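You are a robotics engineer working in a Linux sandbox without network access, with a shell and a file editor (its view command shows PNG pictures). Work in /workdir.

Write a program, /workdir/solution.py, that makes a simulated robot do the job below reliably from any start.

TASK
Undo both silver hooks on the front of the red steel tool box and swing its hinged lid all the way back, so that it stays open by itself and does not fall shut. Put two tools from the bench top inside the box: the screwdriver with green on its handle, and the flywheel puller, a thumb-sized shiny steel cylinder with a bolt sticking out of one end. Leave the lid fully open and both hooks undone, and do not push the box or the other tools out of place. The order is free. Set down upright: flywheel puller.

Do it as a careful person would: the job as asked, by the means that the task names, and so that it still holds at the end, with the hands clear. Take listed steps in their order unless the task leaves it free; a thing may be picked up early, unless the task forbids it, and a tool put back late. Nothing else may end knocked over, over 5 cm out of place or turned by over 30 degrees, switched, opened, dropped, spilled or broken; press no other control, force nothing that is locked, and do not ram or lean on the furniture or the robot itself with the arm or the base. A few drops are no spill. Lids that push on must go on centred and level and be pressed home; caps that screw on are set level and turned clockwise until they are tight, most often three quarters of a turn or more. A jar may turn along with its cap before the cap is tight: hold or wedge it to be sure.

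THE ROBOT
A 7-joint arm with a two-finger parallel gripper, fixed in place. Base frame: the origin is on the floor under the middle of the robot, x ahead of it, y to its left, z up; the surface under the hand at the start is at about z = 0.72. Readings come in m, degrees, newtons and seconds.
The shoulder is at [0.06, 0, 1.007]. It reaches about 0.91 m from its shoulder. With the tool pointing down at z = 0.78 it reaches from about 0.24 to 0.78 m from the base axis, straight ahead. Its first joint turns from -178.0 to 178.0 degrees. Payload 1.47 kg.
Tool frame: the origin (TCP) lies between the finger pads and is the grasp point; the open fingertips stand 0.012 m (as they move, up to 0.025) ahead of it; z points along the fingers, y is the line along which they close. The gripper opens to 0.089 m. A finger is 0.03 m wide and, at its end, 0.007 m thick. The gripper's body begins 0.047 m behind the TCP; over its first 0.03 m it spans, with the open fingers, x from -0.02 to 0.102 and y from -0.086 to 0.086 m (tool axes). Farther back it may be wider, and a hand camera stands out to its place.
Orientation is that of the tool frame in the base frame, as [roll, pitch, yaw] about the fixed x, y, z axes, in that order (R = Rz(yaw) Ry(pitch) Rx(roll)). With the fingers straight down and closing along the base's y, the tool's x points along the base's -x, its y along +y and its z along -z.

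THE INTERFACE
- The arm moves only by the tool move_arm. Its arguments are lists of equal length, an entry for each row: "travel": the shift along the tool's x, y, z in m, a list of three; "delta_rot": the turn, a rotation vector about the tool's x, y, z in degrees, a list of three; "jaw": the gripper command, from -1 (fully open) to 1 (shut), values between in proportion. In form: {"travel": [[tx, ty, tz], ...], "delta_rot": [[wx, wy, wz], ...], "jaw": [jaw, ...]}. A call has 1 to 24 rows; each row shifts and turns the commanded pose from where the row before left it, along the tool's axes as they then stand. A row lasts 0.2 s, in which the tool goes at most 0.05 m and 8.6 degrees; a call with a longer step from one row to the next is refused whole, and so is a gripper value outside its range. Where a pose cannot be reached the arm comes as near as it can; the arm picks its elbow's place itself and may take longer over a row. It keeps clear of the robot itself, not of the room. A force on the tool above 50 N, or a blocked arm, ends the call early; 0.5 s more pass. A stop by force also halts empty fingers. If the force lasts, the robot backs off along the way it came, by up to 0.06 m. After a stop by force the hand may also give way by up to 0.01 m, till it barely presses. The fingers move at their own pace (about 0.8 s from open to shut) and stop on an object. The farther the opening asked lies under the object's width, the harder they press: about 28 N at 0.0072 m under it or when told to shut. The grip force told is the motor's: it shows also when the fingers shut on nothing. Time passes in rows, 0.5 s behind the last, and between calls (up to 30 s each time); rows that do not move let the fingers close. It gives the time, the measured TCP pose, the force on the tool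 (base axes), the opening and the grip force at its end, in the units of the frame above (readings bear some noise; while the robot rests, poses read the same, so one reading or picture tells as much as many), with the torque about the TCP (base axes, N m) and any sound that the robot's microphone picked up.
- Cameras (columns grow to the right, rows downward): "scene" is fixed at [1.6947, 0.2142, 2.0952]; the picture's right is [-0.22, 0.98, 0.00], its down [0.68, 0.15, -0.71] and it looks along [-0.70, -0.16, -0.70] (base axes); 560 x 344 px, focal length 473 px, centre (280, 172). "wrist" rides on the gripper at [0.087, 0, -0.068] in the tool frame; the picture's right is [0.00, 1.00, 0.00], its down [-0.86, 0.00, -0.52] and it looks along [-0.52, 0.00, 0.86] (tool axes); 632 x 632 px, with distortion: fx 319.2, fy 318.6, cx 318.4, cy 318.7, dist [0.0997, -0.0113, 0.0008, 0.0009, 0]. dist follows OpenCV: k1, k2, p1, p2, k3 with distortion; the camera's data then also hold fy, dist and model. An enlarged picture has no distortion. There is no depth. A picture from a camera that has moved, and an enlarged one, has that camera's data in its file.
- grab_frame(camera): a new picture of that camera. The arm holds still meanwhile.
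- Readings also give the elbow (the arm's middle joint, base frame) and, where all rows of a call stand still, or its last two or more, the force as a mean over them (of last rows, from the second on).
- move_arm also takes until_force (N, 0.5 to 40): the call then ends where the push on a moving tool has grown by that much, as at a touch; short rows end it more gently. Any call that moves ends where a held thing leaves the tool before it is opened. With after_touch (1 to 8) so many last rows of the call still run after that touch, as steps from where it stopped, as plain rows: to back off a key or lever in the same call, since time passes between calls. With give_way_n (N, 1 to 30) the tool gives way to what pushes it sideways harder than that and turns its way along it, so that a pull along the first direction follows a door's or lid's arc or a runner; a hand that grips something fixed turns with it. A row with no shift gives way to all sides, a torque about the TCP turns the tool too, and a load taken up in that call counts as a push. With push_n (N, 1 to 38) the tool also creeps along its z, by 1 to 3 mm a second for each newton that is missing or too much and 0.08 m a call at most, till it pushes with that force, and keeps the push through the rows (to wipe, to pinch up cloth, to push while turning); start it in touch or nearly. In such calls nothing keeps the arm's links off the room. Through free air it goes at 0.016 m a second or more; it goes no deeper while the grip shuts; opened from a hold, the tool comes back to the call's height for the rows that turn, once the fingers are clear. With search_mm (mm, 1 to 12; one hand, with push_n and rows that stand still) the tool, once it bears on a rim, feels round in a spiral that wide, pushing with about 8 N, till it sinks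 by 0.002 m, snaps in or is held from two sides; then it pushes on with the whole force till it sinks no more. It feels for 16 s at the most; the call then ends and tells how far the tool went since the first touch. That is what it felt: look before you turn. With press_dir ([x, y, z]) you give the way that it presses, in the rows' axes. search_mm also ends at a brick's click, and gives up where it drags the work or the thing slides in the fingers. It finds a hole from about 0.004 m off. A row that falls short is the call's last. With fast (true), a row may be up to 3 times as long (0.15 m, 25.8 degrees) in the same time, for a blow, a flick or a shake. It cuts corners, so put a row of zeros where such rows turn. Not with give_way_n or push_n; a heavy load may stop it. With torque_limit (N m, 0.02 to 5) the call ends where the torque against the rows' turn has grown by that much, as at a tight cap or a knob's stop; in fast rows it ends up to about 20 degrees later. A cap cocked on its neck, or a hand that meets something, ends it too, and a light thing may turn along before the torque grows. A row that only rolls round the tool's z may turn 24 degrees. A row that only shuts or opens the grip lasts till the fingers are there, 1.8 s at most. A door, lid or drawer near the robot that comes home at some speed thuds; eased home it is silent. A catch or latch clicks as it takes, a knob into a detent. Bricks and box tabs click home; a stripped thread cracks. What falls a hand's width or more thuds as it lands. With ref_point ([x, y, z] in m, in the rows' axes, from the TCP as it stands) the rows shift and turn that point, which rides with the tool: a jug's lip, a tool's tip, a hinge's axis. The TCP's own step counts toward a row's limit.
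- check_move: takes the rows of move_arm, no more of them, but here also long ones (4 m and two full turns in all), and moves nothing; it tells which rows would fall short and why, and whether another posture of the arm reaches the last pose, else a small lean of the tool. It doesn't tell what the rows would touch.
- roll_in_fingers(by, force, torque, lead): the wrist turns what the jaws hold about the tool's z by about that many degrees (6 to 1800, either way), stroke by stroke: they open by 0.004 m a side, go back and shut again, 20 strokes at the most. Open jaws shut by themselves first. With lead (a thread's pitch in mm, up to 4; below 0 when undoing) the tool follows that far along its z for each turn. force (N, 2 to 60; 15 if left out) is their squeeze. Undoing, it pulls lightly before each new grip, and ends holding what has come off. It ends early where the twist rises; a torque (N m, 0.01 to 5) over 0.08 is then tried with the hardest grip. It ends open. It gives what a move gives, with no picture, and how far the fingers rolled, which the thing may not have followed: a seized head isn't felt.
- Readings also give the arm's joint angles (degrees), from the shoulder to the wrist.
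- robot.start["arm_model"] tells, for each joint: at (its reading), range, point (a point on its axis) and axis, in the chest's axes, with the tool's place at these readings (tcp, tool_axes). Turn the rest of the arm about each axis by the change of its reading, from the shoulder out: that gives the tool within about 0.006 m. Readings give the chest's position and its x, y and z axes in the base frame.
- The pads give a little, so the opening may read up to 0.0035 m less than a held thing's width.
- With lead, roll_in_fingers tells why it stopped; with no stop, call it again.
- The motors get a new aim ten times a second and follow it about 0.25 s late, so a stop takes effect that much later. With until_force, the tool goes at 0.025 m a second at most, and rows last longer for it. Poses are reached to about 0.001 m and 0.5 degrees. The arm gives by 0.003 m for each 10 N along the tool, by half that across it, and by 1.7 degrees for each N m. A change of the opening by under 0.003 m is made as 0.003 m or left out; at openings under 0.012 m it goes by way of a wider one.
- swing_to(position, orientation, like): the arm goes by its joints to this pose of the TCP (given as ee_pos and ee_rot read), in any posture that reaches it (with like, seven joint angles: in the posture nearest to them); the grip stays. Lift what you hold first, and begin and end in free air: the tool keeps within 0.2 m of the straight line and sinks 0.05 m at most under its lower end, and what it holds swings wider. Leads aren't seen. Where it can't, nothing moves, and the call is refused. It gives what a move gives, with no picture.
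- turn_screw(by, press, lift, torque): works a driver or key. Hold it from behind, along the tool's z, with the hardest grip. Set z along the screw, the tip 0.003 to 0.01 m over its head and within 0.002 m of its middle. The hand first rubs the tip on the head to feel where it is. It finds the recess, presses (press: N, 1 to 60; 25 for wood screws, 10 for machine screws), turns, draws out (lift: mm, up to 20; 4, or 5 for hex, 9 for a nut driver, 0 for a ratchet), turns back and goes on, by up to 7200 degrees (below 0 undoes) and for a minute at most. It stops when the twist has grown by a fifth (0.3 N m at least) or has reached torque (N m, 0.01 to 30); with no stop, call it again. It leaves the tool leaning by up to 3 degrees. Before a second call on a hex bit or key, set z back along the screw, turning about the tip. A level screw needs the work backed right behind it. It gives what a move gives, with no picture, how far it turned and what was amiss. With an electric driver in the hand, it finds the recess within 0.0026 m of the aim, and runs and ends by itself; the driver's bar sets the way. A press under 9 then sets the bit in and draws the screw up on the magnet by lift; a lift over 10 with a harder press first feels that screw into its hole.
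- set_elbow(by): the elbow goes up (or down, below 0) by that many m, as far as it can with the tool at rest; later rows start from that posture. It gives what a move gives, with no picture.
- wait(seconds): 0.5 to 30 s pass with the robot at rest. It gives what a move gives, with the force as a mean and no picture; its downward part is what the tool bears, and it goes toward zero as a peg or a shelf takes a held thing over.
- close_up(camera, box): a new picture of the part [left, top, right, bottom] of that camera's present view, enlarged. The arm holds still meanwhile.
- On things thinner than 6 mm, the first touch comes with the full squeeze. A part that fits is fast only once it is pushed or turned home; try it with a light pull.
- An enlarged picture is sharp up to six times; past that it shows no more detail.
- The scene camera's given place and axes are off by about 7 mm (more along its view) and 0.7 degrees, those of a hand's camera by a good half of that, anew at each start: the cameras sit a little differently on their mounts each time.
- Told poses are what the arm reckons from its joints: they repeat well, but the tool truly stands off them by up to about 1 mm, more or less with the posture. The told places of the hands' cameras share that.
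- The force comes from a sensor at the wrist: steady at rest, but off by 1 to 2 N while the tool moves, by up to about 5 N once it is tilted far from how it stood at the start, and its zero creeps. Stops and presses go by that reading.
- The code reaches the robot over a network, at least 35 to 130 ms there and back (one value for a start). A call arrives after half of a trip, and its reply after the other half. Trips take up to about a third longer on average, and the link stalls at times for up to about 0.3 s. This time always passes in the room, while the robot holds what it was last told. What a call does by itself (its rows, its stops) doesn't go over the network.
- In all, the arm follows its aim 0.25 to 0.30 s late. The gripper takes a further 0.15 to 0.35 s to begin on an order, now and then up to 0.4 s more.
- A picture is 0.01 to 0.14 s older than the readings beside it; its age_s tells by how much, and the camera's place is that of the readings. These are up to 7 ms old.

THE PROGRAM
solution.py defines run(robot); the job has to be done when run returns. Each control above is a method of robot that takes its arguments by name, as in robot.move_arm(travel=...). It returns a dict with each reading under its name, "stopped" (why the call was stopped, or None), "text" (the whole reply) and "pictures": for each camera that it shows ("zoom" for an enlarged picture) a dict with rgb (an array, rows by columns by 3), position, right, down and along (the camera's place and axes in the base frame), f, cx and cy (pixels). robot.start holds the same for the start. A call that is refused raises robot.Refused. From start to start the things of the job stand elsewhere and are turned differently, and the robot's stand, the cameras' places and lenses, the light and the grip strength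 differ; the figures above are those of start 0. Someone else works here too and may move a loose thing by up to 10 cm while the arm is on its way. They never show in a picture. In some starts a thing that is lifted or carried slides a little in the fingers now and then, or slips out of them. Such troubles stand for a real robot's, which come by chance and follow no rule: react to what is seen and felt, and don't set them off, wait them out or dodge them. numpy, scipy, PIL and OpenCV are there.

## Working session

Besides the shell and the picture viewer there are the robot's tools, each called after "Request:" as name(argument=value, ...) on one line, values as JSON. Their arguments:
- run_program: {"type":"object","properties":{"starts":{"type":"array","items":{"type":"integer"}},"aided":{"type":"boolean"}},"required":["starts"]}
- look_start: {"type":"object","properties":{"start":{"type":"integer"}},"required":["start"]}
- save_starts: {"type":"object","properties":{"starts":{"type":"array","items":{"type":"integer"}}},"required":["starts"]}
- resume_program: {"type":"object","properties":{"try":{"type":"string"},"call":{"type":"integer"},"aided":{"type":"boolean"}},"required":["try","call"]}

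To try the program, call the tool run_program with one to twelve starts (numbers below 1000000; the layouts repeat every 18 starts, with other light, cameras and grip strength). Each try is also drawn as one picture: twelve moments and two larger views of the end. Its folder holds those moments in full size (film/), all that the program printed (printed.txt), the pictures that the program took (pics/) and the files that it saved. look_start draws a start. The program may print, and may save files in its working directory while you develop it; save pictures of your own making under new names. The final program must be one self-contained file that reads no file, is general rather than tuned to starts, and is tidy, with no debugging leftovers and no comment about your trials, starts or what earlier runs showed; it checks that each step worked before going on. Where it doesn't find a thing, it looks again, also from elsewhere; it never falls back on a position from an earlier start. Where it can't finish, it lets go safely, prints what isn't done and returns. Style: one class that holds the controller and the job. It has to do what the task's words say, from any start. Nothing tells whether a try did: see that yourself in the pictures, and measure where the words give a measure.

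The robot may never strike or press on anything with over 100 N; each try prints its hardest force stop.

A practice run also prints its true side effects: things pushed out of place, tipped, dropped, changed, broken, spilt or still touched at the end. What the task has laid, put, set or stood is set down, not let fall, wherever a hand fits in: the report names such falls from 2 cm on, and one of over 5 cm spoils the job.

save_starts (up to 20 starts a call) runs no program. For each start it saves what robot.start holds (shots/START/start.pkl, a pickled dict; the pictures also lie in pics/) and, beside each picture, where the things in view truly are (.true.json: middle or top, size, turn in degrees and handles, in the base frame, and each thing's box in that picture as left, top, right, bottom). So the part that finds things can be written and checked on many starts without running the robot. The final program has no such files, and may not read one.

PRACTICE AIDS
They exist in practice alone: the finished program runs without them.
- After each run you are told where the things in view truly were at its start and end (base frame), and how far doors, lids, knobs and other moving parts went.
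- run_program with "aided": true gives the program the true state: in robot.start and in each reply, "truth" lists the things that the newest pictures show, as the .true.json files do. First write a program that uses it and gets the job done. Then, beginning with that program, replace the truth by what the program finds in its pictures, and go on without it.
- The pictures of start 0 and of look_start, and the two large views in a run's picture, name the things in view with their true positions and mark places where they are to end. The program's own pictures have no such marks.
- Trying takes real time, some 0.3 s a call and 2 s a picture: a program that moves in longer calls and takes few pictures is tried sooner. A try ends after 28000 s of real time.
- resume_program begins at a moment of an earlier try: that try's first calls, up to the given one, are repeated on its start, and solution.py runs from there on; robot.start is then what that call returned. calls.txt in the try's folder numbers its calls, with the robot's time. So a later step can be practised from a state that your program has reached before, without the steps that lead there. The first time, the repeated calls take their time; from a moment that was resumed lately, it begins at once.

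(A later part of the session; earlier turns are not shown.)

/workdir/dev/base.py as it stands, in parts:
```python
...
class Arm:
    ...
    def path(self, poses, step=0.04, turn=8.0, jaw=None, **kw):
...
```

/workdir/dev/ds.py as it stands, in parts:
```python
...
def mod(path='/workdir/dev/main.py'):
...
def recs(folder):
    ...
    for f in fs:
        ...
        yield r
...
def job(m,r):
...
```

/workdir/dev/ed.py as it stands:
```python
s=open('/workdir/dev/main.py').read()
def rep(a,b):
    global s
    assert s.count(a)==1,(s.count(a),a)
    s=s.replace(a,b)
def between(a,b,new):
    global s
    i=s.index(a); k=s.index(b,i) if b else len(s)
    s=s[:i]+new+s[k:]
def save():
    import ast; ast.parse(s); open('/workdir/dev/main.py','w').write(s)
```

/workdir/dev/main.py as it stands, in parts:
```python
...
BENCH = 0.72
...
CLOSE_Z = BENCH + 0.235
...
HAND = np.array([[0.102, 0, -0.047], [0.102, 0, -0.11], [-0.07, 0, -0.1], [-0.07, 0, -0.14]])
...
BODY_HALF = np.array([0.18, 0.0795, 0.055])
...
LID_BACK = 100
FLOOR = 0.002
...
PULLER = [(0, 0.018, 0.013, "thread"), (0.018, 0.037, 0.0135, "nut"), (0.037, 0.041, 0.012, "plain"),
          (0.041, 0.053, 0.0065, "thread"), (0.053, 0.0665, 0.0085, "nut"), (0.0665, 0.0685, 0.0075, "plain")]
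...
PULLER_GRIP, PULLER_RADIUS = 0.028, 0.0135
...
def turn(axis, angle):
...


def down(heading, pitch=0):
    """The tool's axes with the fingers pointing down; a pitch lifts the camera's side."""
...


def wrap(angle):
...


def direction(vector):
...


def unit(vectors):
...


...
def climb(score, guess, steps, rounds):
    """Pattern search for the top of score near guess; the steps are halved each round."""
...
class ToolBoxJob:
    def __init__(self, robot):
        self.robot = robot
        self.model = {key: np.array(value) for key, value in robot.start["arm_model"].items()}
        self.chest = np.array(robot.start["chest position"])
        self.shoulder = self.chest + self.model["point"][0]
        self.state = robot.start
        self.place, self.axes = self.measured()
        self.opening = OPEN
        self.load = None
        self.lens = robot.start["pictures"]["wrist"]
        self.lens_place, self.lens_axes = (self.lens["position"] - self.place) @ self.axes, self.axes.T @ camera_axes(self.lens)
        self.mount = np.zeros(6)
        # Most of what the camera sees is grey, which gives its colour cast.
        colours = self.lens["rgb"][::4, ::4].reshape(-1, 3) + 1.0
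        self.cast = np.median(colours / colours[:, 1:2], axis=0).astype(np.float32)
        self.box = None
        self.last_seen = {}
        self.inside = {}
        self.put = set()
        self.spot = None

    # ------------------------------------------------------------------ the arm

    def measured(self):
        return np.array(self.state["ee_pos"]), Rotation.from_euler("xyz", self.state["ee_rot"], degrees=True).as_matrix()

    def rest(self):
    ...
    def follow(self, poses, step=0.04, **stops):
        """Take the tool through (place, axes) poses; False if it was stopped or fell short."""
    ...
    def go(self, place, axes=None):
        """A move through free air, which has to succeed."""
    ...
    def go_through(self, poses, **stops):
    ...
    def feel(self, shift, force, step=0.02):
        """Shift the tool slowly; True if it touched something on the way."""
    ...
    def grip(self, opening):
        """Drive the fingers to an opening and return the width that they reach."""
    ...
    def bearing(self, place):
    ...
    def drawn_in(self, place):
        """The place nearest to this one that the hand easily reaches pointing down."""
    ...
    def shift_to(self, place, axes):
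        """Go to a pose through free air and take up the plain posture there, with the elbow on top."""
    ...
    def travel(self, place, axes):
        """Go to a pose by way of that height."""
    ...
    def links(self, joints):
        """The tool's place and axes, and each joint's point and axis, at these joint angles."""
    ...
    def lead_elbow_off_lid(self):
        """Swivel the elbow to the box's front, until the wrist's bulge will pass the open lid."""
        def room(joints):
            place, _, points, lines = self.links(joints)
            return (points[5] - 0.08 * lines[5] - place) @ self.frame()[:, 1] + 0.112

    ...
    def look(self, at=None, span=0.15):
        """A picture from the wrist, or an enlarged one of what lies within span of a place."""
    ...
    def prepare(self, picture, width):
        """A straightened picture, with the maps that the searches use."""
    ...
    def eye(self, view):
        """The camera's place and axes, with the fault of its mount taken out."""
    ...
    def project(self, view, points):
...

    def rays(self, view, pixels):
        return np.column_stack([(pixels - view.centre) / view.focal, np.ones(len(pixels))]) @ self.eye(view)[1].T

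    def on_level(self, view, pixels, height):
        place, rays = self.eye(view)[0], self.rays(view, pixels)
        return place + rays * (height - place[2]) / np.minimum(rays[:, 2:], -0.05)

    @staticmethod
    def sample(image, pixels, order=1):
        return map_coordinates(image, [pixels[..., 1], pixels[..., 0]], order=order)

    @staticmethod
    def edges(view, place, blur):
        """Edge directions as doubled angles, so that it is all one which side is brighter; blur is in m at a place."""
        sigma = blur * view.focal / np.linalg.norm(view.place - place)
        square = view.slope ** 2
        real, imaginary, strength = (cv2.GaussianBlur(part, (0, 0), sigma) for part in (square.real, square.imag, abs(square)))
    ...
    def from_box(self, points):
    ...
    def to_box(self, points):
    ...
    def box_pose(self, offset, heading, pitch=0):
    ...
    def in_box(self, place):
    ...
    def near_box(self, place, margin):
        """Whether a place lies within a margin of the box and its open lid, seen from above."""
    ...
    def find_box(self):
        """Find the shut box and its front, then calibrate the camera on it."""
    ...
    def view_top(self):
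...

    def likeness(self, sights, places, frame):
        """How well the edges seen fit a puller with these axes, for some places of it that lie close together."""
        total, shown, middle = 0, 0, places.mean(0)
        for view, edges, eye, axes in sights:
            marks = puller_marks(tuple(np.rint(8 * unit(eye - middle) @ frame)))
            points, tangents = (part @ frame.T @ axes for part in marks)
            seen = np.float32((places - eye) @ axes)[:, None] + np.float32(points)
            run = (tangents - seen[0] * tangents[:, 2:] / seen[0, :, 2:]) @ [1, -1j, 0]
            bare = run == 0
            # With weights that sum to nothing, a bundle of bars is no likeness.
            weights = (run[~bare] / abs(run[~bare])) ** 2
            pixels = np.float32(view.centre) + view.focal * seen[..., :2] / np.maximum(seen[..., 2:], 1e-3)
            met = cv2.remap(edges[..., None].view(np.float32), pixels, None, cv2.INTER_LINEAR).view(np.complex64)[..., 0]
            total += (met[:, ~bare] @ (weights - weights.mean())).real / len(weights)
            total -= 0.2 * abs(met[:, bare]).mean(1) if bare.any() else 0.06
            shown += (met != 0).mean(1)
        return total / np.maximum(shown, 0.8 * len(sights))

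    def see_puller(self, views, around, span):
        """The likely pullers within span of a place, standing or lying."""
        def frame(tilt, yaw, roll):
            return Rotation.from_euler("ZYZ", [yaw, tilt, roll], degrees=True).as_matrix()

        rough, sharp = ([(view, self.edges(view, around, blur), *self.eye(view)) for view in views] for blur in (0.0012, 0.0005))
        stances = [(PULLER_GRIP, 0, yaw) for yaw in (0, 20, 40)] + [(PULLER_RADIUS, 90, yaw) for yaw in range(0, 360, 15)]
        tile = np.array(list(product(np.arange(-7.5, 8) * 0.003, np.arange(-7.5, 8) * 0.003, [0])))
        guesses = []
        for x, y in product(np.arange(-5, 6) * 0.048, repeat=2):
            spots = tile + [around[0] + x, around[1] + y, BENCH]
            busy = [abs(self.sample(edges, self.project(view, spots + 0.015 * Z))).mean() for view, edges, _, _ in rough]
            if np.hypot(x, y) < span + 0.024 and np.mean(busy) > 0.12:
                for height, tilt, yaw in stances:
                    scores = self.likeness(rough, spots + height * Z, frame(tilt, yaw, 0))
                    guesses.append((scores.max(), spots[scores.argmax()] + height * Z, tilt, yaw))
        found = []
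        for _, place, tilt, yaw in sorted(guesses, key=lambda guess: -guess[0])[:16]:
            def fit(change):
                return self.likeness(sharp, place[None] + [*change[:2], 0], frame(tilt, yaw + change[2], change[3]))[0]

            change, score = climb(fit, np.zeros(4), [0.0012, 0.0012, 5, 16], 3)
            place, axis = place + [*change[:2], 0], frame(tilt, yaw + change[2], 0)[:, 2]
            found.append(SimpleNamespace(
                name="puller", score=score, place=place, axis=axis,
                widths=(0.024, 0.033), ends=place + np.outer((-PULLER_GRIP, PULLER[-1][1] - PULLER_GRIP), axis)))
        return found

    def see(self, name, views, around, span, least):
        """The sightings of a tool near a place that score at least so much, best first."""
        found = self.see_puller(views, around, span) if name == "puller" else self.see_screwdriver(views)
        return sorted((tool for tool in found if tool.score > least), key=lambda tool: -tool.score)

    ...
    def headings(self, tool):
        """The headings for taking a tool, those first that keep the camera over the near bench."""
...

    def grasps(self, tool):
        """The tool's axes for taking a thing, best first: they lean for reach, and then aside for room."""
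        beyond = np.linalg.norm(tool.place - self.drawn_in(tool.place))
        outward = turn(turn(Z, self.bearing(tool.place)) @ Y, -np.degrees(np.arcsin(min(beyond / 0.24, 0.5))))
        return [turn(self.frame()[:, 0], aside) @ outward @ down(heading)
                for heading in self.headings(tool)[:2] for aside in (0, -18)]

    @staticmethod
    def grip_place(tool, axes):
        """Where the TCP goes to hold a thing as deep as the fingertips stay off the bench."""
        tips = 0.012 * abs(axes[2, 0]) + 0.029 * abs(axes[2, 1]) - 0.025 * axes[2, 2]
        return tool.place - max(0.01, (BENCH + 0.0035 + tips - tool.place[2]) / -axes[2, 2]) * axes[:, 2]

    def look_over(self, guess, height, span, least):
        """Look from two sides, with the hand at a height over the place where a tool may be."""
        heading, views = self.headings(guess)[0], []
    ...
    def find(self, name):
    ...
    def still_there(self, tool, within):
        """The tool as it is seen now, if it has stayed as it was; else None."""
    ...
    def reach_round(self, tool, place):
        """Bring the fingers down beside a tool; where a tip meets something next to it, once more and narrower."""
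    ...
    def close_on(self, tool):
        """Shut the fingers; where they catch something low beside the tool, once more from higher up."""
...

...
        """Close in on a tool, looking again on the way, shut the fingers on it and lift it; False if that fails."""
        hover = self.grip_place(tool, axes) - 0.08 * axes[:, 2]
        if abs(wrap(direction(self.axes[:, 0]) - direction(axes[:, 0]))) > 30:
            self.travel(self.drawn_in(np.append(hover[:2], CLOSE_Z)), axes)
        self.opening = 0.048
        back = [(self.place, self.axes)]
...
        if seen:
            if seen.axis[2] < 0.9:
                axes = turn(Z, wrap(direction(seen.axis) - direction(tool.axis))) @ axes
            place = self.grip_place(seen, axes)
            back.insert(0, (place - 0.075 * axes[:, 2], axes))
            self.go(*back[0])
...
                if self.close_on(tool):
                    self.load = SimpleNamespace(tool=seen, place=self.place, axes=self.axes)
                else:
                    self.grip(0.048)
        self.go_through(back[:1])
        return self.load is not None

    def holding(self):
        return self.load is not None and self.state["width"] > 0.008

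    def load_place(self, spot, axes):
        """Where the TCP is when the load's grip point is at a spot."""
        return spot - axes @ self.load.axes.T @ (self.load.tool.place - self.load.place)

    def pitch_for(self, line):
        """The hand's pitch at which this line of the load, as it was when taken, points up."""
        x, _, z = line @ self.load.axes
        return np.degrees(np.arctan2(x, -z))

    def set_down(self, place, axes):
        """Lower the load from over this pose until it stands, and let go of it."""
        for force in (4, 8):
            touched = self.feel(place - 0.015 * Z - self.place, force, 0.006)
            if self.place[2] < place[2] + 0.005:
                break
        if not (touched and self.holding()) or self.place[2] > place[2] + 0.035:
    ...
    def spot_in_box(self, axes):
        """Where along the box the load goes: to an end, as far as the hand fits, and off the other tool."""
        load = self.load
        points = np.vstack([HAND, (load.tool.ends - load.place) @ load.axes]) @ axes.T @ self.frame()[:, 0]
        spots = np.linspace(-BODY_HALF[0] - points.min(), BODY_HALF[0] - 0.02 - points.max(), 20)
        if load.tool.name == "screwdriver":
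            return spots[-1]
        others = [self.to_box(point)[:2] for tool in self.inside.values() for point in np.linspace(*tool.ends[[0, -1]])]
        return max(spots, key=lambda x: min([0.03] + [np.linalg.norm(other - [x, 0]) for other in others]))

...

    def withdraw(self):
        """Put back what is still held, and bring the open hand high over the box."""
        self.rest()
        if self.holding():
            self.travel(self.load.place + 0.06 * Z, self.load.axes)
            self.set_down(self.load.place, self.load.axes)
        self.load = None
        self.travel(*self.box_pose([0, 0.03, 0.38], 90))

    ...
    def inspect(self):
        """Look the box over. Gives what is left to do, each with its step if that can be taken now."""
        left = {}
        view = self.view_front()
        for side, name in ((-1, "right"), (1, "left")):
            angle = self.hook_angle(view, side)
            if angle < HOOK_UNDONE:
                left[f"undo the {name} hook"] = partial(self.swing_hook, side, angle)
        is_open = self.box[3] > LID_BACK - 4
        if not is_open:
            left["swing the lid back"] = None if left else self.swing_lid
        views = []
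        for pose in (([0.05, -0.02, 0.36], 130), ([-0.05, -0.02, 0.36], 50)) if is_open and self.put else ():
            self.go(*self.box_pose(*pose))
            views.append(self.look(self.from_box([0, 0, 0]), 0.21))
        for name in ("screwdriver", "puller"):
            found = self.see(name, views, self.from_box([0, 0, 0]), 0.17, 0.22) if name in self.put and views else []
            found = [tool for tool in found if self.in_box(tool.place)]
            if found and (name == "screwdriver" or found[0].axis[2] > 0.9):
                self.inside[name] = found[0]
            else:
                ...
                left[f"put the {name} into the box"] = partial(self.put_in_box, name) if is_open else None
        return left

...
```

View /tmp/m.png

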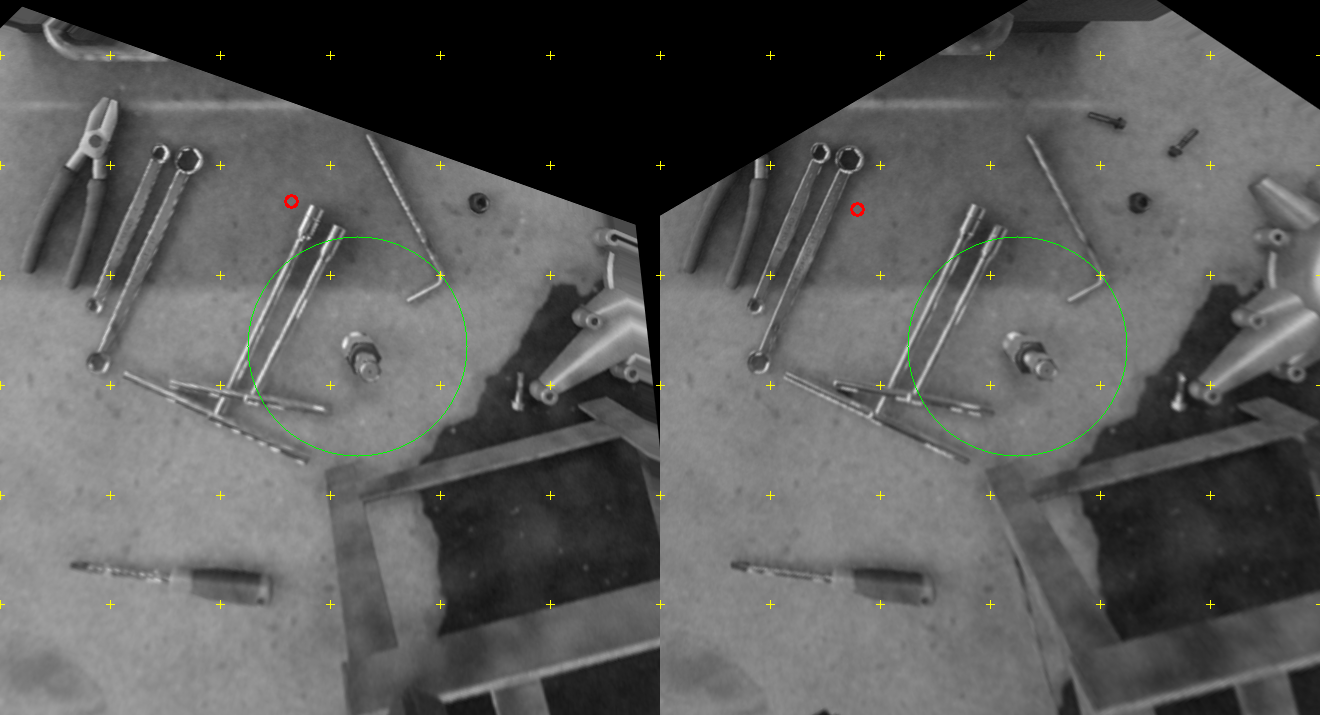

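View /workdir/start0/pics/000_scene.png

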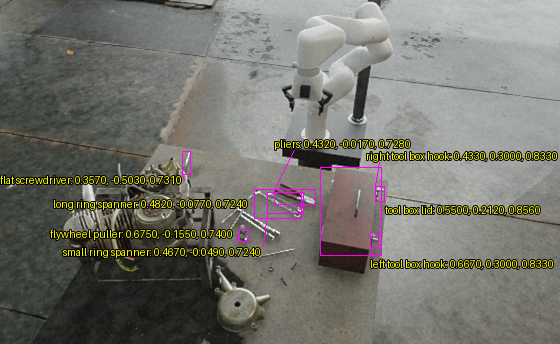

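```bash
cd /workdir && python3 - <<'EOF'
exec(open('/workdir/dev/ed.py').read())
# --- 6-dof refinement, shared with the in-hand check
between('''        def frame(tilt, yaw, roll):''','''        stances =''','''        rough, sharp = (self.sights(views, around, blur) for blur in (0.0012, 0.0005))
''')
between("        stances =","        tile =",'''        stances = [(PULLER_GRIP, turn(Z, yaw)) for yaw in (0, 20, 40)]
        stances += [(PULLER_RADIUS, turn(Z, yaw) @ turn(Y, 90)) for yaw in range(0, 360, 15)]
''')
between("                for height, tilt, yaw in stances:","    def see(self",'''                for height, frame in stances:
                    scores = self.likeness(rough, spots + height * Z, frame)
                    guesses.append((scores.max(), spots[scores.argmax()] + height * Z, frame))
        found = []
        for _, place, frame in sorted(guesses, key=lambda guess: -guess[0])[:12]:
            # A lying one may be propped up by something.
            freedom = np.eye(6)[[0, 1, 5] if frame[2, 2] > 0.9 else range(6)]
            score, place, axis = self.fit_puller(sharp, place, frame, freedom)
            found.append(SimpleNamespace(
                name="puller", score=score, place=place, axis=axis,
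                widths=(0.024, 0.033), ends=place + np.outer((-PULLER_GRIP, PULLER[-1][1] - PULLER_GRIP), axis)))
        return found

''')
rep('''    def see_puller(self''','''    def fit_puller(self, sights, place, frame, freedom):
        """Score, place and axis of the best fit near a pose; rows of freedom are shifts and turns about the puller's axes."""
        def pose(amounts):
            change = amounts @ freedom
            return place[None] + 0.0012 * change[:3], frame @ turn(change[3:] * [5, 5, 16], 1)

        amounts, score = climb(lambda amounts: self.likeness(sights, *pose(amounts))[0], 0 * freedom[:, 0], 1 + 0 * freedom[:, 0], 3)
        (place,), frame = pose(amounts)
        return score, place, frame[:, 2]

    def see_puller(self''')
rep('''    def likeness(self''','''    def sights(self, views, around, blur):
        return [(view, self.edges(view, around, blur), *self.eye(view)) for view in views]

    def likeness(self''')
save()
EOF
cat > dev/p4.py <<'EOF'
import sys,time; sys.path.insert(0,'/workdir/dev')
from ds import *
m=mod(); X,Y,Z=np.eye(3); rng=np.random.default_rng(0)
for f in sorted(glob.glob('runs/015*'))+sorted(glob.glob('runs/014*')):
  f=f[5:]; r=[r for r in recs(f) if 'view_top' in r['who']][-1]
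  j=job(m,r); v=j.prepare(r['pic'],r['width'])
  T=[t for t in r['truth'] if t['name']=='flywheel puller'][0]; true=np.array(T['centre'])+0.0077*Z
  axes=j.frame()@m.down(90); out=[]
  for dx,dz,dp in ((0,0,0),(.004,.004,10),(0,.012,0),(-.005,0,-15)):
    place=true+axes@[dx,0,dz]; up=axes@m.turn(Y,dp)@-Z
    frame=np.column_stack([axes[:,1],np.cross(up,axes[:,1]),up])
    free=np.zeros((3,6)); free[:2,:3]=axes.T[[0,2]]; free[2,3]=1
    sharp=j.sights([v],place,.0005); rough=j.sights([v],place,.0012)
    grid=place+np.array([axes@[x,0,z] for x in np.arange(-.012,.0121,.002) for z in np.arange(-.016,.0161,.002)])
    g=[(s.max(),grid[s.argmax()],F) for p in range(-30,31,6) for F in [frame@m.turn(X,p)] for s in [j.likeness(rough,grid,F)]]
    _,p0,F=max(g,key=lambda g:g[0])
    s,p,a=j.fit_puller(sharp,p0,F,free)
    out.append('%.2f %s %.0f'%(s,((p-true)@axes*1e3).round()[[0,2]],np.degrees(np.arcsin(a@axes[:,0]))))
  print(f[9:],*out,sep=' | ')
EOF
export OMP_NUM_THREADS=1 OPENBLAS_NUM_THREADS=1
python3 dev/p4.py > /tmp/a.txt & python3 dev/p3.py examine1,hover1,survey1 012_start5 013_start5 013_start12; wait; cat /tmp/a.txt
```

```text
examine1 U52/-/16 L37/22/11 U49/-/15 L37/14/18 L56/28/21 U55/-/10 L57/25/14 L58/29/22 U54/7/10 U52/6/11 U47/-/18 L43/20/17 L41/-/17 L40/21/17 L48/22/13 L45/-/17 L43/-/17
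examine1t 1.7
hover1 U54/7/9 U60/8/6 L64/25/12 U54/11/11 U60/9/9 L69/28/14 L57/35/14 L59/43/- U58/7/6 U59/8/8 L53/29/- L60/32/12 L58/45/18 U57/7/5 U45/16/- U58/14/4 U54/11/10 U45/-/10 L63/36/- L66/23/- L59/33/28 L47/30/23 L58/32/17 L59/25/37
hover1t 0.2
survey1 L30/-/16 L27/9/17 L33/-/9 U46/-/11 L32/15/12
survey1t 6.2
2000 | 0.31 [-1.  6.] -6 | 0.30 [0. 5.] -4 | 0.31 [-1.  6.] -6 | 0.31 [-1.  6.] -5
2001 | 0.13 [ 5. 17.] 30 | 0.17 [-1. 20.] 20 | 0.21 [-4. 28.] 28 | 0.13 [ 7. 16.] 31
2002 | 0.24 [-2.  5.] -6 | 0.22 [-2.  7.] -10 | 0.23 [-2.  5.] -6 | 0.22 [-1.  6.] -9
2003 | 0.26 [-4.  6.] -6 | 0.25 [-5.  8.] -10 | 0.26 [-3.  6.] -6 | 0.25 [-5.  8.] -9
2004 | 0.28 [-4.  6.] -6 | 0.28 [-2.  4.] -4 | 0.28 [-4.  6.] -6 | 0.28 [-2.  3.] -3
2005 | 0.17 [ 7. 18.] 35 | 0.27 [2. 1.] -1 | 0.21 [-0. 26.] 31 | 0.27 [1. 2.] -2
2006 | 0.17 [-5.  7.] -6 | 0.23 [-3. 22.] 21 | 0.18 [ 1. 26.] 30 | 0.18 [ 2. 23.] 33
2007 | 0.21 [5. 2.] -11 | 0.24 [-0.  2.] -1 | 0.22 [-3. 28.] 35 | 0.24 [ 6. 16.] 35
2008 | 0.23 [3. 3.] -6 | 0.25 [3. 2.] -4 | 0.22 [2. 4.] -7 | 0.24 [3. 2.] -3
2009 | 0.24 [-9. 14.] -15 | 0.24 [-9. 14.] -14 | 0.21 [-0. 27.] 30 | 0.13 [ 9. 16.] 33
1000 | 0.30 [-5.  8.] -6 | 0.29 [-3.  6.] -4 | 0.30 [-5.  8.] -6 | 0.28 [-3.  6.] -4
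1002 | 0.18 [-10.  18.] -25 | 0.21 [-5.  7.] -11 | 0.24 [-1. 28.] 35 | 0.21 [ 5. 19.] 34
1003 | 0.30 [-1.  4.] -6 | 0.31 [-1.  4.] -4 | 0.29 [-0.  4.] -6 | 0.31 [-2.  4.] -3
606 | 0.32 [1. 2.] -6 | 0.30 [-0.  4.] -10 | 0.30 [-2.  5.] -12 | 0.30 [-1.  4.] -9
```

```bash
cd /workdir && sed -i 's/^  T=\[t for/  v.free[:]=True\n  T=[t for/' dev/p4.py && sed -i 's/sharp=j.sights(\[v\],place,.0005)/sharp=j.sights([v],place,float(sys.argv[1]))/; s/rough=j.sights(\[v\],place,.0012)/rough=j.sights([v],place,float(sys.argv[2]))/' dev/p4.py && export OMP_NUM_THREADS=1 OPENBLAS_NUM_THREADS=1; python3 dev/p4.py .0005 .0008 > /tmp/a.txt & python3 dev/p4.py .0003 .0005 > /tmp/b.txt; wait; cat /tmp/a.txt; echo; cat /tmp/b.txt
```

```text
2000 | 0.38 [6. 0.] 0 | 0.35 [4. 0.] 2 | 0.37 [6. 0.] 0 | 0.37 [5. 2.] -3
2001 | 0.33 [0. 1.] 0 | 0.34 [-1.  3.] -1 | 0.32 [0. 1.] -1 | 0.33 [-1.  2.] -2
2002 | 0.37 [4. 1.] -2 | 0.38 [3. 2.] -4 | 0.37 [5. 0.] -2 | 0.37 [5. 0.] -3
2003 | 0.34 [1. 2.] -2 | 0.35 [2. 2.] -4 | 0.34 [-0.  3.] -2 | 0.34 [1. 2.] -3
2004 | 0.34 [2. 0.] 0 | 0.35 [1. 1.] -0 | 0.33 [2. 0.] 0 | 0.34 [0. 2.] -0
2005 | 0.37 [3. 0.] 0 | 0.38 [1. 2.] -1 | 0.36 [3. 0.] 0 | 0.38 [0. 3.] -2
2006 | 0.31 [2. 1.] 0 | 0.32 [1. 1.] 1 | 0.33 [1. 1.] 0 | 0.33 [0. 2.] -1
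2007 | 0.43 [-1.  2.] -1 | 0.43 [-2.  3.] -3 | 0.43 [-1.  2.] -1 | 0.43 [-0.  2.] -0
2008 | 0.39 [2. 1.] 0 | 0.38 [3. 0.] 2 | 0.37 [4. 0.] 0 | 0.38 [3. 2.] -3
2009 | 0.25 [ 5. -2.] 0 | 0.26 [ 3. -1.] 2 | 0.24 [ 5. -2.] 0 | 0.26 [ 6. -4.] 3
1000 | 0.34 [1. 3.] -3 | 0.34 [-1.  4.] -4 | 0.34 [1. 3.] -3 | 0.33 [2. 2.] -3
1002 | 0.41 [1. 2.] -5 | 0.41 [2. 1.] -4 | 0.41 [1. 2.] -5 | 0.41 [1. 2.] -6
1003 | 0.34 [-0.  4.] -6 | 0.34 [2. 2.] -4 | 0.34 [-0.  4.] -6 | 0.34 [-2.  4.] -3
606 | 0.39 [1. 2.] -6 | 0.40 [0. 2.] -5 | 0.39 [1. 2.] -6 | 0.39 [-1.  2.] -4

2000 | 0.33 [6. 0.] 0 | 0.33 [5. 2.] -4 | 0.33 [5. 0.] 0 | 0.33 [5. 2.] -3
2001 | 0.31 [0. 1.] 0 | 0.27 [1. 0.] 2 | 0.30 [0. 1.] 0 | 0.27 [3. 1.] -3
2002 | 0.36 [2. 1.] 0 | 0.34 [3. 2.] -4 | 0.35 [2. 1.] 0 | 0.32 [4. 0.] -3
2003 | 0.30 [1. 2.] -2 | 0.27 [2. 2.] -4 | 0.29 [1. 1.] -1 | 0.28 [1. 2.] -3
2004 | 0.28 [2. 0.] 0 | 0.26 [-2.  4.] -4 | 0.27 [2. 0.] 0 | 0.27 [-1.  3.] -3
2005 | 0.33 [2. 1.] 0 | 0.33 [2. 0.] 1 | 0.33 [2. 1.] 0 | 0.35 [0. 3.] -2
2006 | 0.29 [-1.  2.] 0 | 0.28 [1. 0.] 2 | 0.28 [-1.  2.] 0 | 0.24 [2. 2.] -3
2007 | 0.39 [-1.  2.] 0 | 0.38 [-2.  4.] -4 | 0.39 [-1.  2.] 0 | 0.39 [-2.  4.] -3
2008 | 0.36 [1. 2.] -1 | 0.35 [3. 1.] 1 | 0.35 [3. 1.] 0 | 0.32 [3. 2.] -3
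2009 | 0.19 [ 8. -6.] 6 | 0.20 [ 3. -1.] 2 | 0.19 [3. 0.] 0 | 0.26 [-15.  -8.] 39
1000 | 0.31 [-1.  4.] -4 | 0.31 [-1.  4.] -4 | 0.30 [-1.  4.] -4 | 0.30 [-1.  4.] -4
1002 | 0.41 [1. 2.] -5 | 0.41 [1. 2.] -4 | 0.39 [2. 1.] -3 | 0.38 [3. 0.] -3
1003 | 0.30 [0. 4.] -6 | 0.29 [3. 2.] -4 | 0.30 [0. 4.] -6 | 0.31 [-2.  4.] -3
606 | 0.36 [1. 2.] -6 | 0.36 [-1.  2.] -4 | 0.35 [-3.  4.] -6 | 0.35 [-1.  2.] -3
```

```bash
cd /workdir && python3 - <<'EOF'
exec(open('/workdir/dev/ed.py').read())
between("    def sights(self","    def likeness(","")
between("    def fit_puller(","    def see_puller(","")
rep("rough, sharp = (self.sights(views, around, blur) for blur in (0.0012, 0.0005))",
    "rough, sharp = ([(view, self.edges(view, around, blur), *self.eye(view)) for view in views] for blur in (0.0012, 0.0005))")
between("            # A lying one may be propped","            found.append(SimpleNamespace(\n                name=\"puller\"",'''            def fit(change):
                return self.likeness(sharp, place[None] + change[:3], frame @ turn(change[3:], 1))[0]

            # A lying one may be propped up by something.
            lies = frame[2, 2] < 0.9
            change, score = climb(fit, np.zeros(6), [0.0012, 0.0012, 0.0012 * lies, 5 * lies, 5 * lies, 16], 3)
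            place, axis = place + change[:3], frame @ turn(change[3:], 1) @ Z
''')
between("    def grasps(self","    @staticmethod\n    def grip_place",'''    def grasps(self, tool):
        """The tool's axes for taking a thing, best first: they lean as far as reach needs, then more for room."""
        along, across = self.frame().T[:2]
        if self.in_box(tool.place):
            x, y, _ = self.to_box(tool.place)
            return [turn(along, np.clip(500 * y, -22, 18)) @ turn(across, np.clip(-500 * (x - np.clip(x, -0.1, 0.1)), -25, 25))
                    @ self.frame() @ down(180 * (x > 0))]
        beyond = np.linalg.norm(tool.place - self.drawn_in(tool.place))
        lean, outward = np.degrees(np.arcsin(min(beyond / 0.24, 0.5))), turn(Z, self.bearing(tool.place)) @ -Y
        off_lid = 20 * self.near_box(tool.place, 0.07)
        leans = [turn(along, off_lid) @ turn(outward, lean), turn(along, off_lid - 18) @ turn(outward, lean),
                 turn(along, off_lid) @ turn(outward, max(lean + 10, 28))]
        return [leaning @ down(heading) for leaning in leans for heading in self.headings(tool)[:2]]

''')
between("    def take(self","    def withdraw(",'''    def take(self, tool, axes, wary):
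        """Close in on a tool, looking again on the way, shut the fingers on it and lift it; False if that fails."""
        hover = self.grip_place(tool, axes) - 0.08 * axes[:, 2]
        above = self.drawn_in(hover + (CLOSE_Z - hover[2]) / axes[2, 2] * axes[:, 2])
        if self.place[2] > CLOSE_Z + 0.01 or np.abs(self.axes - axes).max() > 0.5:
            self.travel(above, axes)
        if self.in_box(tool.place):
            self.lead_elbow_off_lid()
        self.opening = 0.048
        back = [(self.place, self.axes)]
        seen = self.follow([(hover, axes)], until_force=8) and self.still_there(tool, 0.012)
        if seen:
            if seen.axis[2] < 0.9:
                axes = turn(Z, wrap(direction(seen.axis) - direction(tool.axis))) @ axes
            place = self.grip_place(seen, axes)
            back.insert(0, (place - 0.075 * axes[:, 2], axes))
            self.go(*back[0])
            if self.reach_round(seen, place) and (not wary or self.still_there(seen, 0.007)):
                if self.close_on(seen):
                    self.note_load(seen)
                else:
                    self.grip(0.048)
        self.go_through(back[:1] if self.load else back)
        return self.load is not None

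    def note_load(self, tool):
        """Note how a tool sits between the fingers, in the tool frame, and where it was taken from."""
        grip, *ends = (np.vstack([tool.place, tool.ends]) - self.place) @ self.axes * [1, 0, 1]
        self.load = SimpleNamespace(
            name=tool.name, grip=grip, ends=np.array(ends), axis=unit(tool.axis @ self.axes * [1, 0, 1]), up=self.axes[2],
            height=tool.place[2] - BENCH, home=(self.place, self.axes))

    def holding(self):
        return self.load is not None and self.state["width"] > 0.008

    def resting_pose(self, spot, heading):
        """The tool's place and axes that have the load resting on a spot."""
        axes = down(heading, np.degrees(np.arctan2(self.load.up[0], -self.load.up[2])))
        return spot + self.load.height * Z - axes @ self.load.grip, axes

    def set_down(self, place, axes):
        """Lower the load from over this pose until it stands, and let go of it."""
        load = self.load
        for force in (4, 8):
            touched = self.feel(place - 0.015 * Z - self.place, force, 0.006)
            if self.place[2] < place[2] + 0.005:
                break
        if not (touched and self.holding()) or self.place[2] > place[2] + 0.035:
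            raise RuntimeError(f"the {load.name} was not set down")
        self.grip(self.state["width"] + 0.013)
        self.load = None
        self.last_seen[load.name] = SimpleNamespace(name=load.name, place=place + axes @ load.grip, axis=axes @ load.axis)
        self.go(self.place - 0.14 * axes[:, 2])

    def bare_spot(self):
        """The middle of the emptiest patch of bench behind the box."""
        self.travel(*self.box_pose([-0.12, -0.6, 0.36], 90))
        view = self.look()
        spots = self.from_box([(x, y, 0) for x in np.linspace(-0.18, -0.08, 6) for y in np.linspace(-0.66, -0.54, 7)])
        patch = [radius * turn(Z, angle) @ X for radius in np.arange(0.005, 0.12, 0.005) for angle in range(0, 360, 6)]
        return spots[abs(self.sample(view.slope, self.project(view, spots[:, None] + patch))).mean(1).argmin()]

    def clear_away(self):
        """Carry the puller to bare bench; a lying one is laid with its head toward the robot's right."""
        self.spot = self.bare_spot()
        heading = self.bearing(self.spot) - 120 + 180 * (self.load.axis[0] < -0.7)
        place, axes = self.resting_pose(self.spot, heading)
        self.travel(place + 0.04 * Z, axes)
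        self.set_down(place, axes)

    def stand_up(self):
        """Turn the lying puller, taken with the hand leaning over its head, onto its foot."""
        self.load.up, self.load.height = self.load.axis, PULLER_GRIP
        place, axes = self.resting_pose(self.spot, self.bearing(self.spot))
        self.go(np.append(self.place[:2], BENCH + 0.17))
        self.shift_to(place + 0.13 * Z, axes)
        self.set_down(place, axes)

    def pick(self, name):
        """Find a tool and lift it off the bench; a puller that lies on its side is stood up first."""
        for _ in range(12):
            tool = self.find(name)
            misses = sum(np.linalg.norm(tool.place - place) < 0.015 for place in self.missed)
            lies = name == "puller" and tool.axis[2] < 0.9
            ready = lies and self.spot is not None and np.linalg.norm(tool.place - self.spot) < 0.04
            ready = ready and abs(wrap(direction(tool.axis) - self.bearing(tool.place) + 120)) < 40
            grasps = [down(direction(tool.axis), -30)] if ready else self.grasps(tool)
            if misses >= len(grasps) + 2:
                break
            axes = grasps[misses % len(grasps)]
            if not self.take(tool, axes, wary=misses < 2):
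                self.missed.append(tool.place)
            elif ready:
                self.stand_up()
            elif lies or (name == "puller" and abs(self.load.up[0]) > 0.25):
                self.clear_away()
            else:
                return
        raise RuntimeError(f"the fingers get no hold of the {name}")

    def spot_in_box(self, axes):
        """Where along the box the load goes: to an end, as far as the hand fits, and off the other tool."""
        load = self.load
        points = (np.vstack([HAND, load.ends]) - load.grip) @ axes.T @ self.frame()[:, 0]
        spots = np.linspace(-BODY_HALF[0] - points.min(), BODY_HALF[0] - 0.02 - points.max(), 20)
        if load.name == "screwdriver":
            return spots[-1]
        others = [self.to_box(point)[:2] for tool in self.inside.values() for point in np.linspace(*tool.ends)]
        return max(spots, key=lambda x: min([0.03] + [np.linalg.norm(other - [x, 0]) for other in others]))

    def put_in_box(self, name):
        """Fetch a tool and set it down on the box's middle line, the puller on its foot."""
        self.put.discard(name)
        self.pick(name)
        self.travel(*self.box_pose([0, 0.03, 0.38], 90))
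        self.view_top()
        if not self.holding() or self.box[3] < LID_BACK - 4:
            raise RuntimeError(f"the {name} can't be put in")
        _, axes = self.resting_pose(self.place, self.box[2])
        place, axes = self.resting_pose(self.from_box([self.spot_in_box(axes), 0, FLOOR]), self.box[2])
        self.travel(place + 0.13 * Z, axes)
        self.lead_elbow_off_lid()
        self.set_down(place, axes)
        self.put.add(name)
        self.withdraw()

''')
rep('''            self.travel(self.load.place + 0.06 * Z, self.load.axes)
            self.set_down(self.load.place, self.load.axes)
''','''            place, axes = self.load.home
            self.travel(place + 0.06 * Z, axes)
            self.set_down(place, axes)
''')
rep('''            place, _, points, lines = self.links(joints)
            return (points[5] - 0.08 * lines[5] - place) @ self.frame()[:, 1] + 0.112''','''            _, _, points, lines = self.links(joints)
            return self.to_box(points[5] - 0.08 * lines[5])[1] + 0.112''')
rep("        self.spot = None\n","        self.missed = []\n        self.spot = None\n")
between("        for name in (\"screwdriver\", \"puller\"):","        return left",'''        self.inside = {}
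        for name in ("screwdriver", "puller"):
            found = self.see(name, views, self.from_box([0, 0, 0]), 0.17, 0.25) if views else []
            tool = next((tool for tool in found if self.in_box(tool.place)), None)
            if tool:
                self.inside[name] = self.last_seen[name] = tool
            if not (tool and name in self.put and (name == "screwdriver" or tool.axis[2] > 0.9)):
                left[f"put the {name} into the box"] = partial(self.put_in_box, name) if is_open else None
''')
rep("if is_open and self.put else ():","if is_open and self.last_seen else ():")
rep("others = [self.to_box(point)[:2] for tool in self.inside.values() for point in np.linspace(*tool.ends)]",
    "other = self.inside.get(\"screwdriver\")\n        taken = self.to_box(np.linspace(*other.ends))[:, :2] if other else []")
rep("[np.linalg.norm(other - [x, 0]) for other in others]","[np.linalg.norm(point - [x, 0]) for point in taken]")
save()
EOF
cat > dev/e8.py <<'EOF'


# ---- development: leave the tools at odd places, then fetch them with the real routines
def _scatter(j,rng,name,home,k):
    for _ in range(100):
        ang=rng.uniform(-130,60) if name=='puller' else rng.uniform(-70,70)
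        spot=home+turn(Z,ang)@X*rng.uniform(.05,.10)
        b=j.to_box(spot)
        gap=(b[1]+.5)*.97-(b[0]-.095)*.24
        if name=='puller' and gap>.04 and not (b[0]<.11 and b[1]>-.44): break
        if name!='puller' and b[0]<.06: break
    topple=name=='puller' and k%3!=2
    bear=j.bearing(spot); beyond=np.linalg.norm(spot-j.drawn_in(spot))
    if name=='puller':
        h=rng.uniform(75,170) if topple else 130
        axes=down(h,-33 if topple else -15)
    else: axes=down(rng.choice([100,140,-100,180]))
    place=spot+(j.load.height+.004*topple)*Z-axes@j.load.grip
    j.travel(place+.05*Z,axes); j.feel(-.06*Z,3,.006); j.grip(.055); j.load=None; j.go(j.place-.1*axes[:,2])
    j.last_seen[name]=SimpleNamespace(name=name,place=home,axis=Z); j.missed=[]
    print('scatter',name,b.round(3),'topple' if topple else '')
def run(robot):
    j=ToolBoxJob(robot); rng=np.random.default_rng(int(abs(robot.start['pictures']['wrist']['rgb'].sum()))%100000)
    j.find_box()
    for _ in range(3): next(iter(j.inspect().values()))()
    j.inspect()
    home=j.from_box([.125,-.365,0])
    if WHAT=='screwdriver': home=j.from_box([-.04,-.58,0])
    for k in range(ROUNDS+1):
        t0=j.state['time']; n0=_n[0]
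        try:
            j.pick(WHAT); print(' picked after %.0f s, %d views, %d misses'%(j.state['time']-t0,_n[0]-n0,len(j.missed)),'t=%.0f'%j.state['time'])
            if k<ROUNDS: _scatter(j,rng,WHAT,home,k)
        except (RuntimeError,robot.Refused) as e:
            print(' FAILED t=%.0f'%j.state['time'],str(e)[:150]); j.withdraw()
EOF
(cat dev/main.py dev/dbg.py dev/e8.py; echo "WHAT,ROUNDS='puller',4") > solution.py; python3 -c "import solution"
```

```text
(no output)
```

Request:
run_program(starts=[2,12,5], aided=true)

```text
start 2: the program ran to its end; ended at 1024 s after 481 calls; force stops 1, the hardest at 50 N; side effects: puller tipped; picture: runs/016_start2/film.png
truly, at the start (base frame, m): left tool box hook middle [0.667, 0.2, 0.833], turned to 0.0 degrees (shut 0.0, open 90.0); right tool box hook middle [0.433, 0.2, 0.833], turned to 0.0 degrees (shut 0.0, open 90.0); tool box lid middle [0.55, 0.112, 0.856], turned to -0.0 degrees (shut 0.0, open 100.0); flywheel puller middle [0.675, -0.255, 0.74], turned 180.0 degrees; flat screwdriver middle [0.357, -0.474, 0.731], turned -176.0 degrees; steel tool box middle [0.55, 0.11, 0.775], turned 180.0 degrees; pliers middle [0.432, -0.117, 0.728], turned 70.0 degrees; small ring spanner middle [0.467, -0.149, 0.724], turned 67.0 degrees; long ring spanner middle [0.482, -0.177, 0.724], turned 66.0 degrees
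truly, at the end (base frame, m): left tool box hook middle [0.699, 0.2, 0.788], turned to 90.0 degrees (shut 0.0, open 90.0); right tool box hook middle [0.401, 0.2, 0.788], turned to 90.0 degrees (shut 0.0, open 90.0); tool box lid middle [0.55, -0.014, 0.909], turned to 100.0 degrees (shut 0.0, open 100.0); steel tool box top [0.55, 0.11, 0.722], turned 180.0 degrees; flat screwdriver middle [0.357, -0.474, 0.731], turned -176.0 degrees; steel tool box middle [0.55, 0.11, 0.775], turned 180.0 degrees
truly, parts that move: left tool box hook turns from 0 (shut) to 90 (open) degrees: 0 at the start, 0 to 90 on the way, 90 at the end; right tool box hook turns from 0 (shut) to 90 (open) degrees: 0 at the start, 0 to 90 on the way, 90 at the end; tool box lid turns from 0 (shut) to 100 (open) degrees: -0 at the start, -0 to 100 on the way, 100 at the end; puller bolt turns from 0 (shut) to 1440 (open) degrees: 0 at the start, 0 to 0 on the way, 0 at the end; puller spindle slides from 0 (shut) to 6 (open) mm: 0 at the start, 0 to 0 on the way, 0 at the end; gearbox shaft turns from 0 (shut) to 360 (open) degrees: -0 at the start, -0 to -0 on the way, -0 at the end; breather hose tip turns from -70 (shut) to 70 (open) degrees: -0 at the start, -0.1 to -0 on the way, -0.1 at the end
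 picked after 45 s, 6 views, 0 misses t=129
 FAILED t=148 stopped in row 4: the force on the tool changed by as much as was asked; the commanded pose now lies on the row's line, as far along as the tool got
 picked after 31 s, 4 views, 0 misses t=220
scatter puller [ 0.182 -0.43   0.   ] topple
 picked after 177 s, 15 views, 0 misses t=427
 FAILED t=448 stopped in row 4: the force on the tool passed its limit at 50 N (the readings are from after the stop); the commanded pose is now the measured one
 picked after 30 s, 4 views, 0 misses t=518
scatter puller [ 0.071 -0.448  0.   ] topple
 FAILED t=1015 the puller is not to be seen

start 12: the program ran to its end; ended at 768 s after 351 calls; force stops 0; side effects: puller is still touched; picture: runs/016_start12/film.png
truly, at the start (base frame, m): left tool box hook middle [0.717, 0.2, 0.833], turned to 0.0 degrees (shut 0.0, open 90.0); right tool box hook middle [0.483, 0.2, 0.833], turned to 0.0 degrees (shut 0.0, open 90.0); tool box lid middle [0.6, 0.112, 0.856], turned to -0.0 degrees (shut 0.0, open 100.0); flywheel puller middle [0.725, -0.255, 0.74], turned 180.0 degrees; flat screwdriver middle [0.385, -0.437, 0.731], turned -94.0 degrees
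truly, at the end (base frame, m): left tool box hook middle [0.746, 0.202, 0.788], turned to 90.0 degrees (shut 0.0, open 90.0); right tool box hook middle [0.449, 0.2, 0.788], turned to 90.0 degrees (shut 0.0, open 90.0); tool box lid middle [0.599, -0.014, 0.909], turned to 100.0 degrees (shut 0.0, open 100.0); flywheel puller middle [0.523, -0.447, 0.815], turned 14.0 degrees; flat screwdriver middle [0.385, -0.437, 0.731], turned -94.0 degrees; puller spindle middle [0.523, -0.447, 0.831], slid to 0.0 (shut 0.0, open 0.006); puller bolt middle [0.523, -0.447, 0.854], turned to 0.0 degrees (shut 0.0, open 1440.0); long t-spanner middle [0.642, -0.225, 0.727], turned 155.0 degrees; short t-spanner middle [0.664, -0.232, 0.73], turned 153.0 degrees; engine stand middle [0.872, -0.522, 0.825], turned -166.0 degrees; chain sprocket middle [0.817, -0.51, 1.05], turned 180.0 degrees; oil plug bolt middle [0.859, -0.406, 1.036], turned 180.0 degrees; bent holding rod middle [0.755, -0.141, 0.723], turned 118.0 degrees; breather hose tip middle [0.816, -0.616, 1.065], turned to -0.0 degrees (shut -70.0, open 70.0); motorcycle engine middle [0.906, -0.528, 0.975], turned 180.0 degrees
truly, parts that move: left tool box hook turns from 0 (shut) to 90 (open) degrees: 0 at the start, 0 to 90 on the way, 90 at the end; right tool box hook turns from 0 (shut) to 90 (open) degrees: 0 at the start, 0 to 90 on the way, 90 at the end; tool box lid turns from 0 (shut) to 100 (open) degrees: -0 at the start, -0 to 100 on the way, 100 at the end; puller bolt turns from 0 (shut) to 1440 (open) degrees: 0 at the start, 0 to 0 on the way, 0 at the end; puller spindle slides from 0 (shut) to 6 (open) mm: 0 at the start, 0 to 0 on the way, 0 at the end; breather hose tip turns from -70 (shut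) to 70 (open) degrees: -0 at the start, -0 to -0 on the way, -0 at the end
 picked after 46 s, 6 views, 0 misses t=132
scatter puller [ 0.194 -0.419  0.   ] topple
 picked after 173 s, 15 views, 0 misses t=341
scatter puller [ 0.185 -0.335  0.   ] topple
 picked after 171 s, 15 views, 0 misses t=536
scatter puller [ 0.188 -0.408  0.   ] 
 picked after 131 s, 11 views, 0 misses t=692
 FAILED t=708 the arm fell short of a pose
 picked after 30 s, 4 views, 0 misses t=768

start 5: the program ran to its end; ended at 872 s after 394 calls; force stops 0; side effects: puller is still touched; picture: runs/016_start5/film.png
truly, at the start (base frame, m): left tool box hook middle [0.667, 0.3, 0.833], turned to 0.0 degrees (shut 0.0, open 90.0); right tool box hook middle [0.433, 0.3, 0.833], turned to 0.0 degrees (shut 0.0, open 90.0); tool box lid middle [0.55, 0.212, 0.856], turned to -0.0 degrees (shut 0.0, open 100.0); flywheel puller middle [0.675, -0.155, 0.74], turned 180.0 degrees; flat screwdriver middle [0.4, -0.363, 0.731], turned -142.0 degrees; pliers middle [0.432, -0.017, 0.728], turned 70.0 degrees; small ring spanner middle [0.467, -0.049, 0.724], turned 67.0 degrees; long ring spanner middle [0.482, -0.077, 0.724], turned 66.0 degrees
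truly, at the end (base frame, m): left tool box hook middle [0.699, 0.301, 0.788], turned to 90.0 degrees (shut 0.0, open 90.0); right tool box hook middle [0.401, 0.3, 0.788], turned to 90.0 degrees (shut 0.0, open 90.0); tool box lid middle [0.55, 0.086, 0.909], turned to 100.0 degrees (shut 0.0, open 100.0); flywheel puller middle [0.473, -0.451, 0.815], turned -78.0 degrees; steel tool box top [0.55, 0.21, 0.722], turned -180.0 degrees; flat screwdriver middle [0.4, -0.363, 0.731], turned -142.0 degrees; puller spindle middle [0.473, -0.451, 0.83], slid to 0.0 (shut 0.0, open 0.006); puller bolt middle [0.473, -0.451, 0.853], turned to 0.5 degrees (shut 0.0, open 1440.0); long t-spanner middle [0.592, -0.125, 0.727], turned 155.0 degrees; short t-spanner middle [0.613, -0.132, 0.73], turned 153.0 degrees; engine stand middle [0.822, -0.422, 0.825], turned -166.0 degrees; chain sprocket middle [0.767, -0.41, 1.05], turned 180.0 degrees; breather hose tip middle [0.766, -0.516, 1.065], turned to -0.0 degrees (shut -70.0, open 70.0); long ring spanner middle [0.482, -0.077, 0.724], turned 66.0 degrees; small ring spanner middle [0.467, -0.049, 0.724], turned 67.0 degrees; motorcycle engine middle [0.856, -0.428, 0.975], turned 180.0 degrees
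truly, parts that move: left tool box hook turns from 0 (shut) to 90 (open) degrees: 0 at the start, 0 to 90 on the way, 90 at the end; right tool box hook turns from 0 (shut) to 90 (open) degrees: 0 at the start, 0 to 90 on the way, 90 at the end; tool box lid turns from 0 (shut) to 100 (open) degrees: -0 at the start, -0 to 100 on the way, 100 at the end; puller bolt turns from 0 (shut) to 1440 (open) degrees: 0 at the start, 0 to 0.5 on the way, 0.5 at the end; puller spindle slides from 0 (shut) to 6 (open) mm: 0 at the start, 0 to 0 on the way, 0 at the end; stator lead root turns from -70 (shut) to 70 (open) degrees: 0 at the start, 0 to 0 on the way, 0 at the end; breather hose tip turns from -70 (shut) to 70 (open) degrees: -0 at the start, -0 to -0 on the way, -0 at the end
 picked after 44 s, 6 views, 0 misses t=133
scatter puller [ 0.169 -0.329  0.   ] topple
 picked after 174 s, 15 views, 0 misses t=330
scatter puller [ 0.176 -0.312  0.   ] topple
 picked after 159 s, 15 views, 0 misses t=522
scatter puller [ 0.189 -0.403  0.   ] 
 picked after 116 s, 9 views, 2 misses t=672
scatter puller [ 0.167 -0.325  0.   ] topple
 picked after 168 s, 15 views, 0 misses t=872
```

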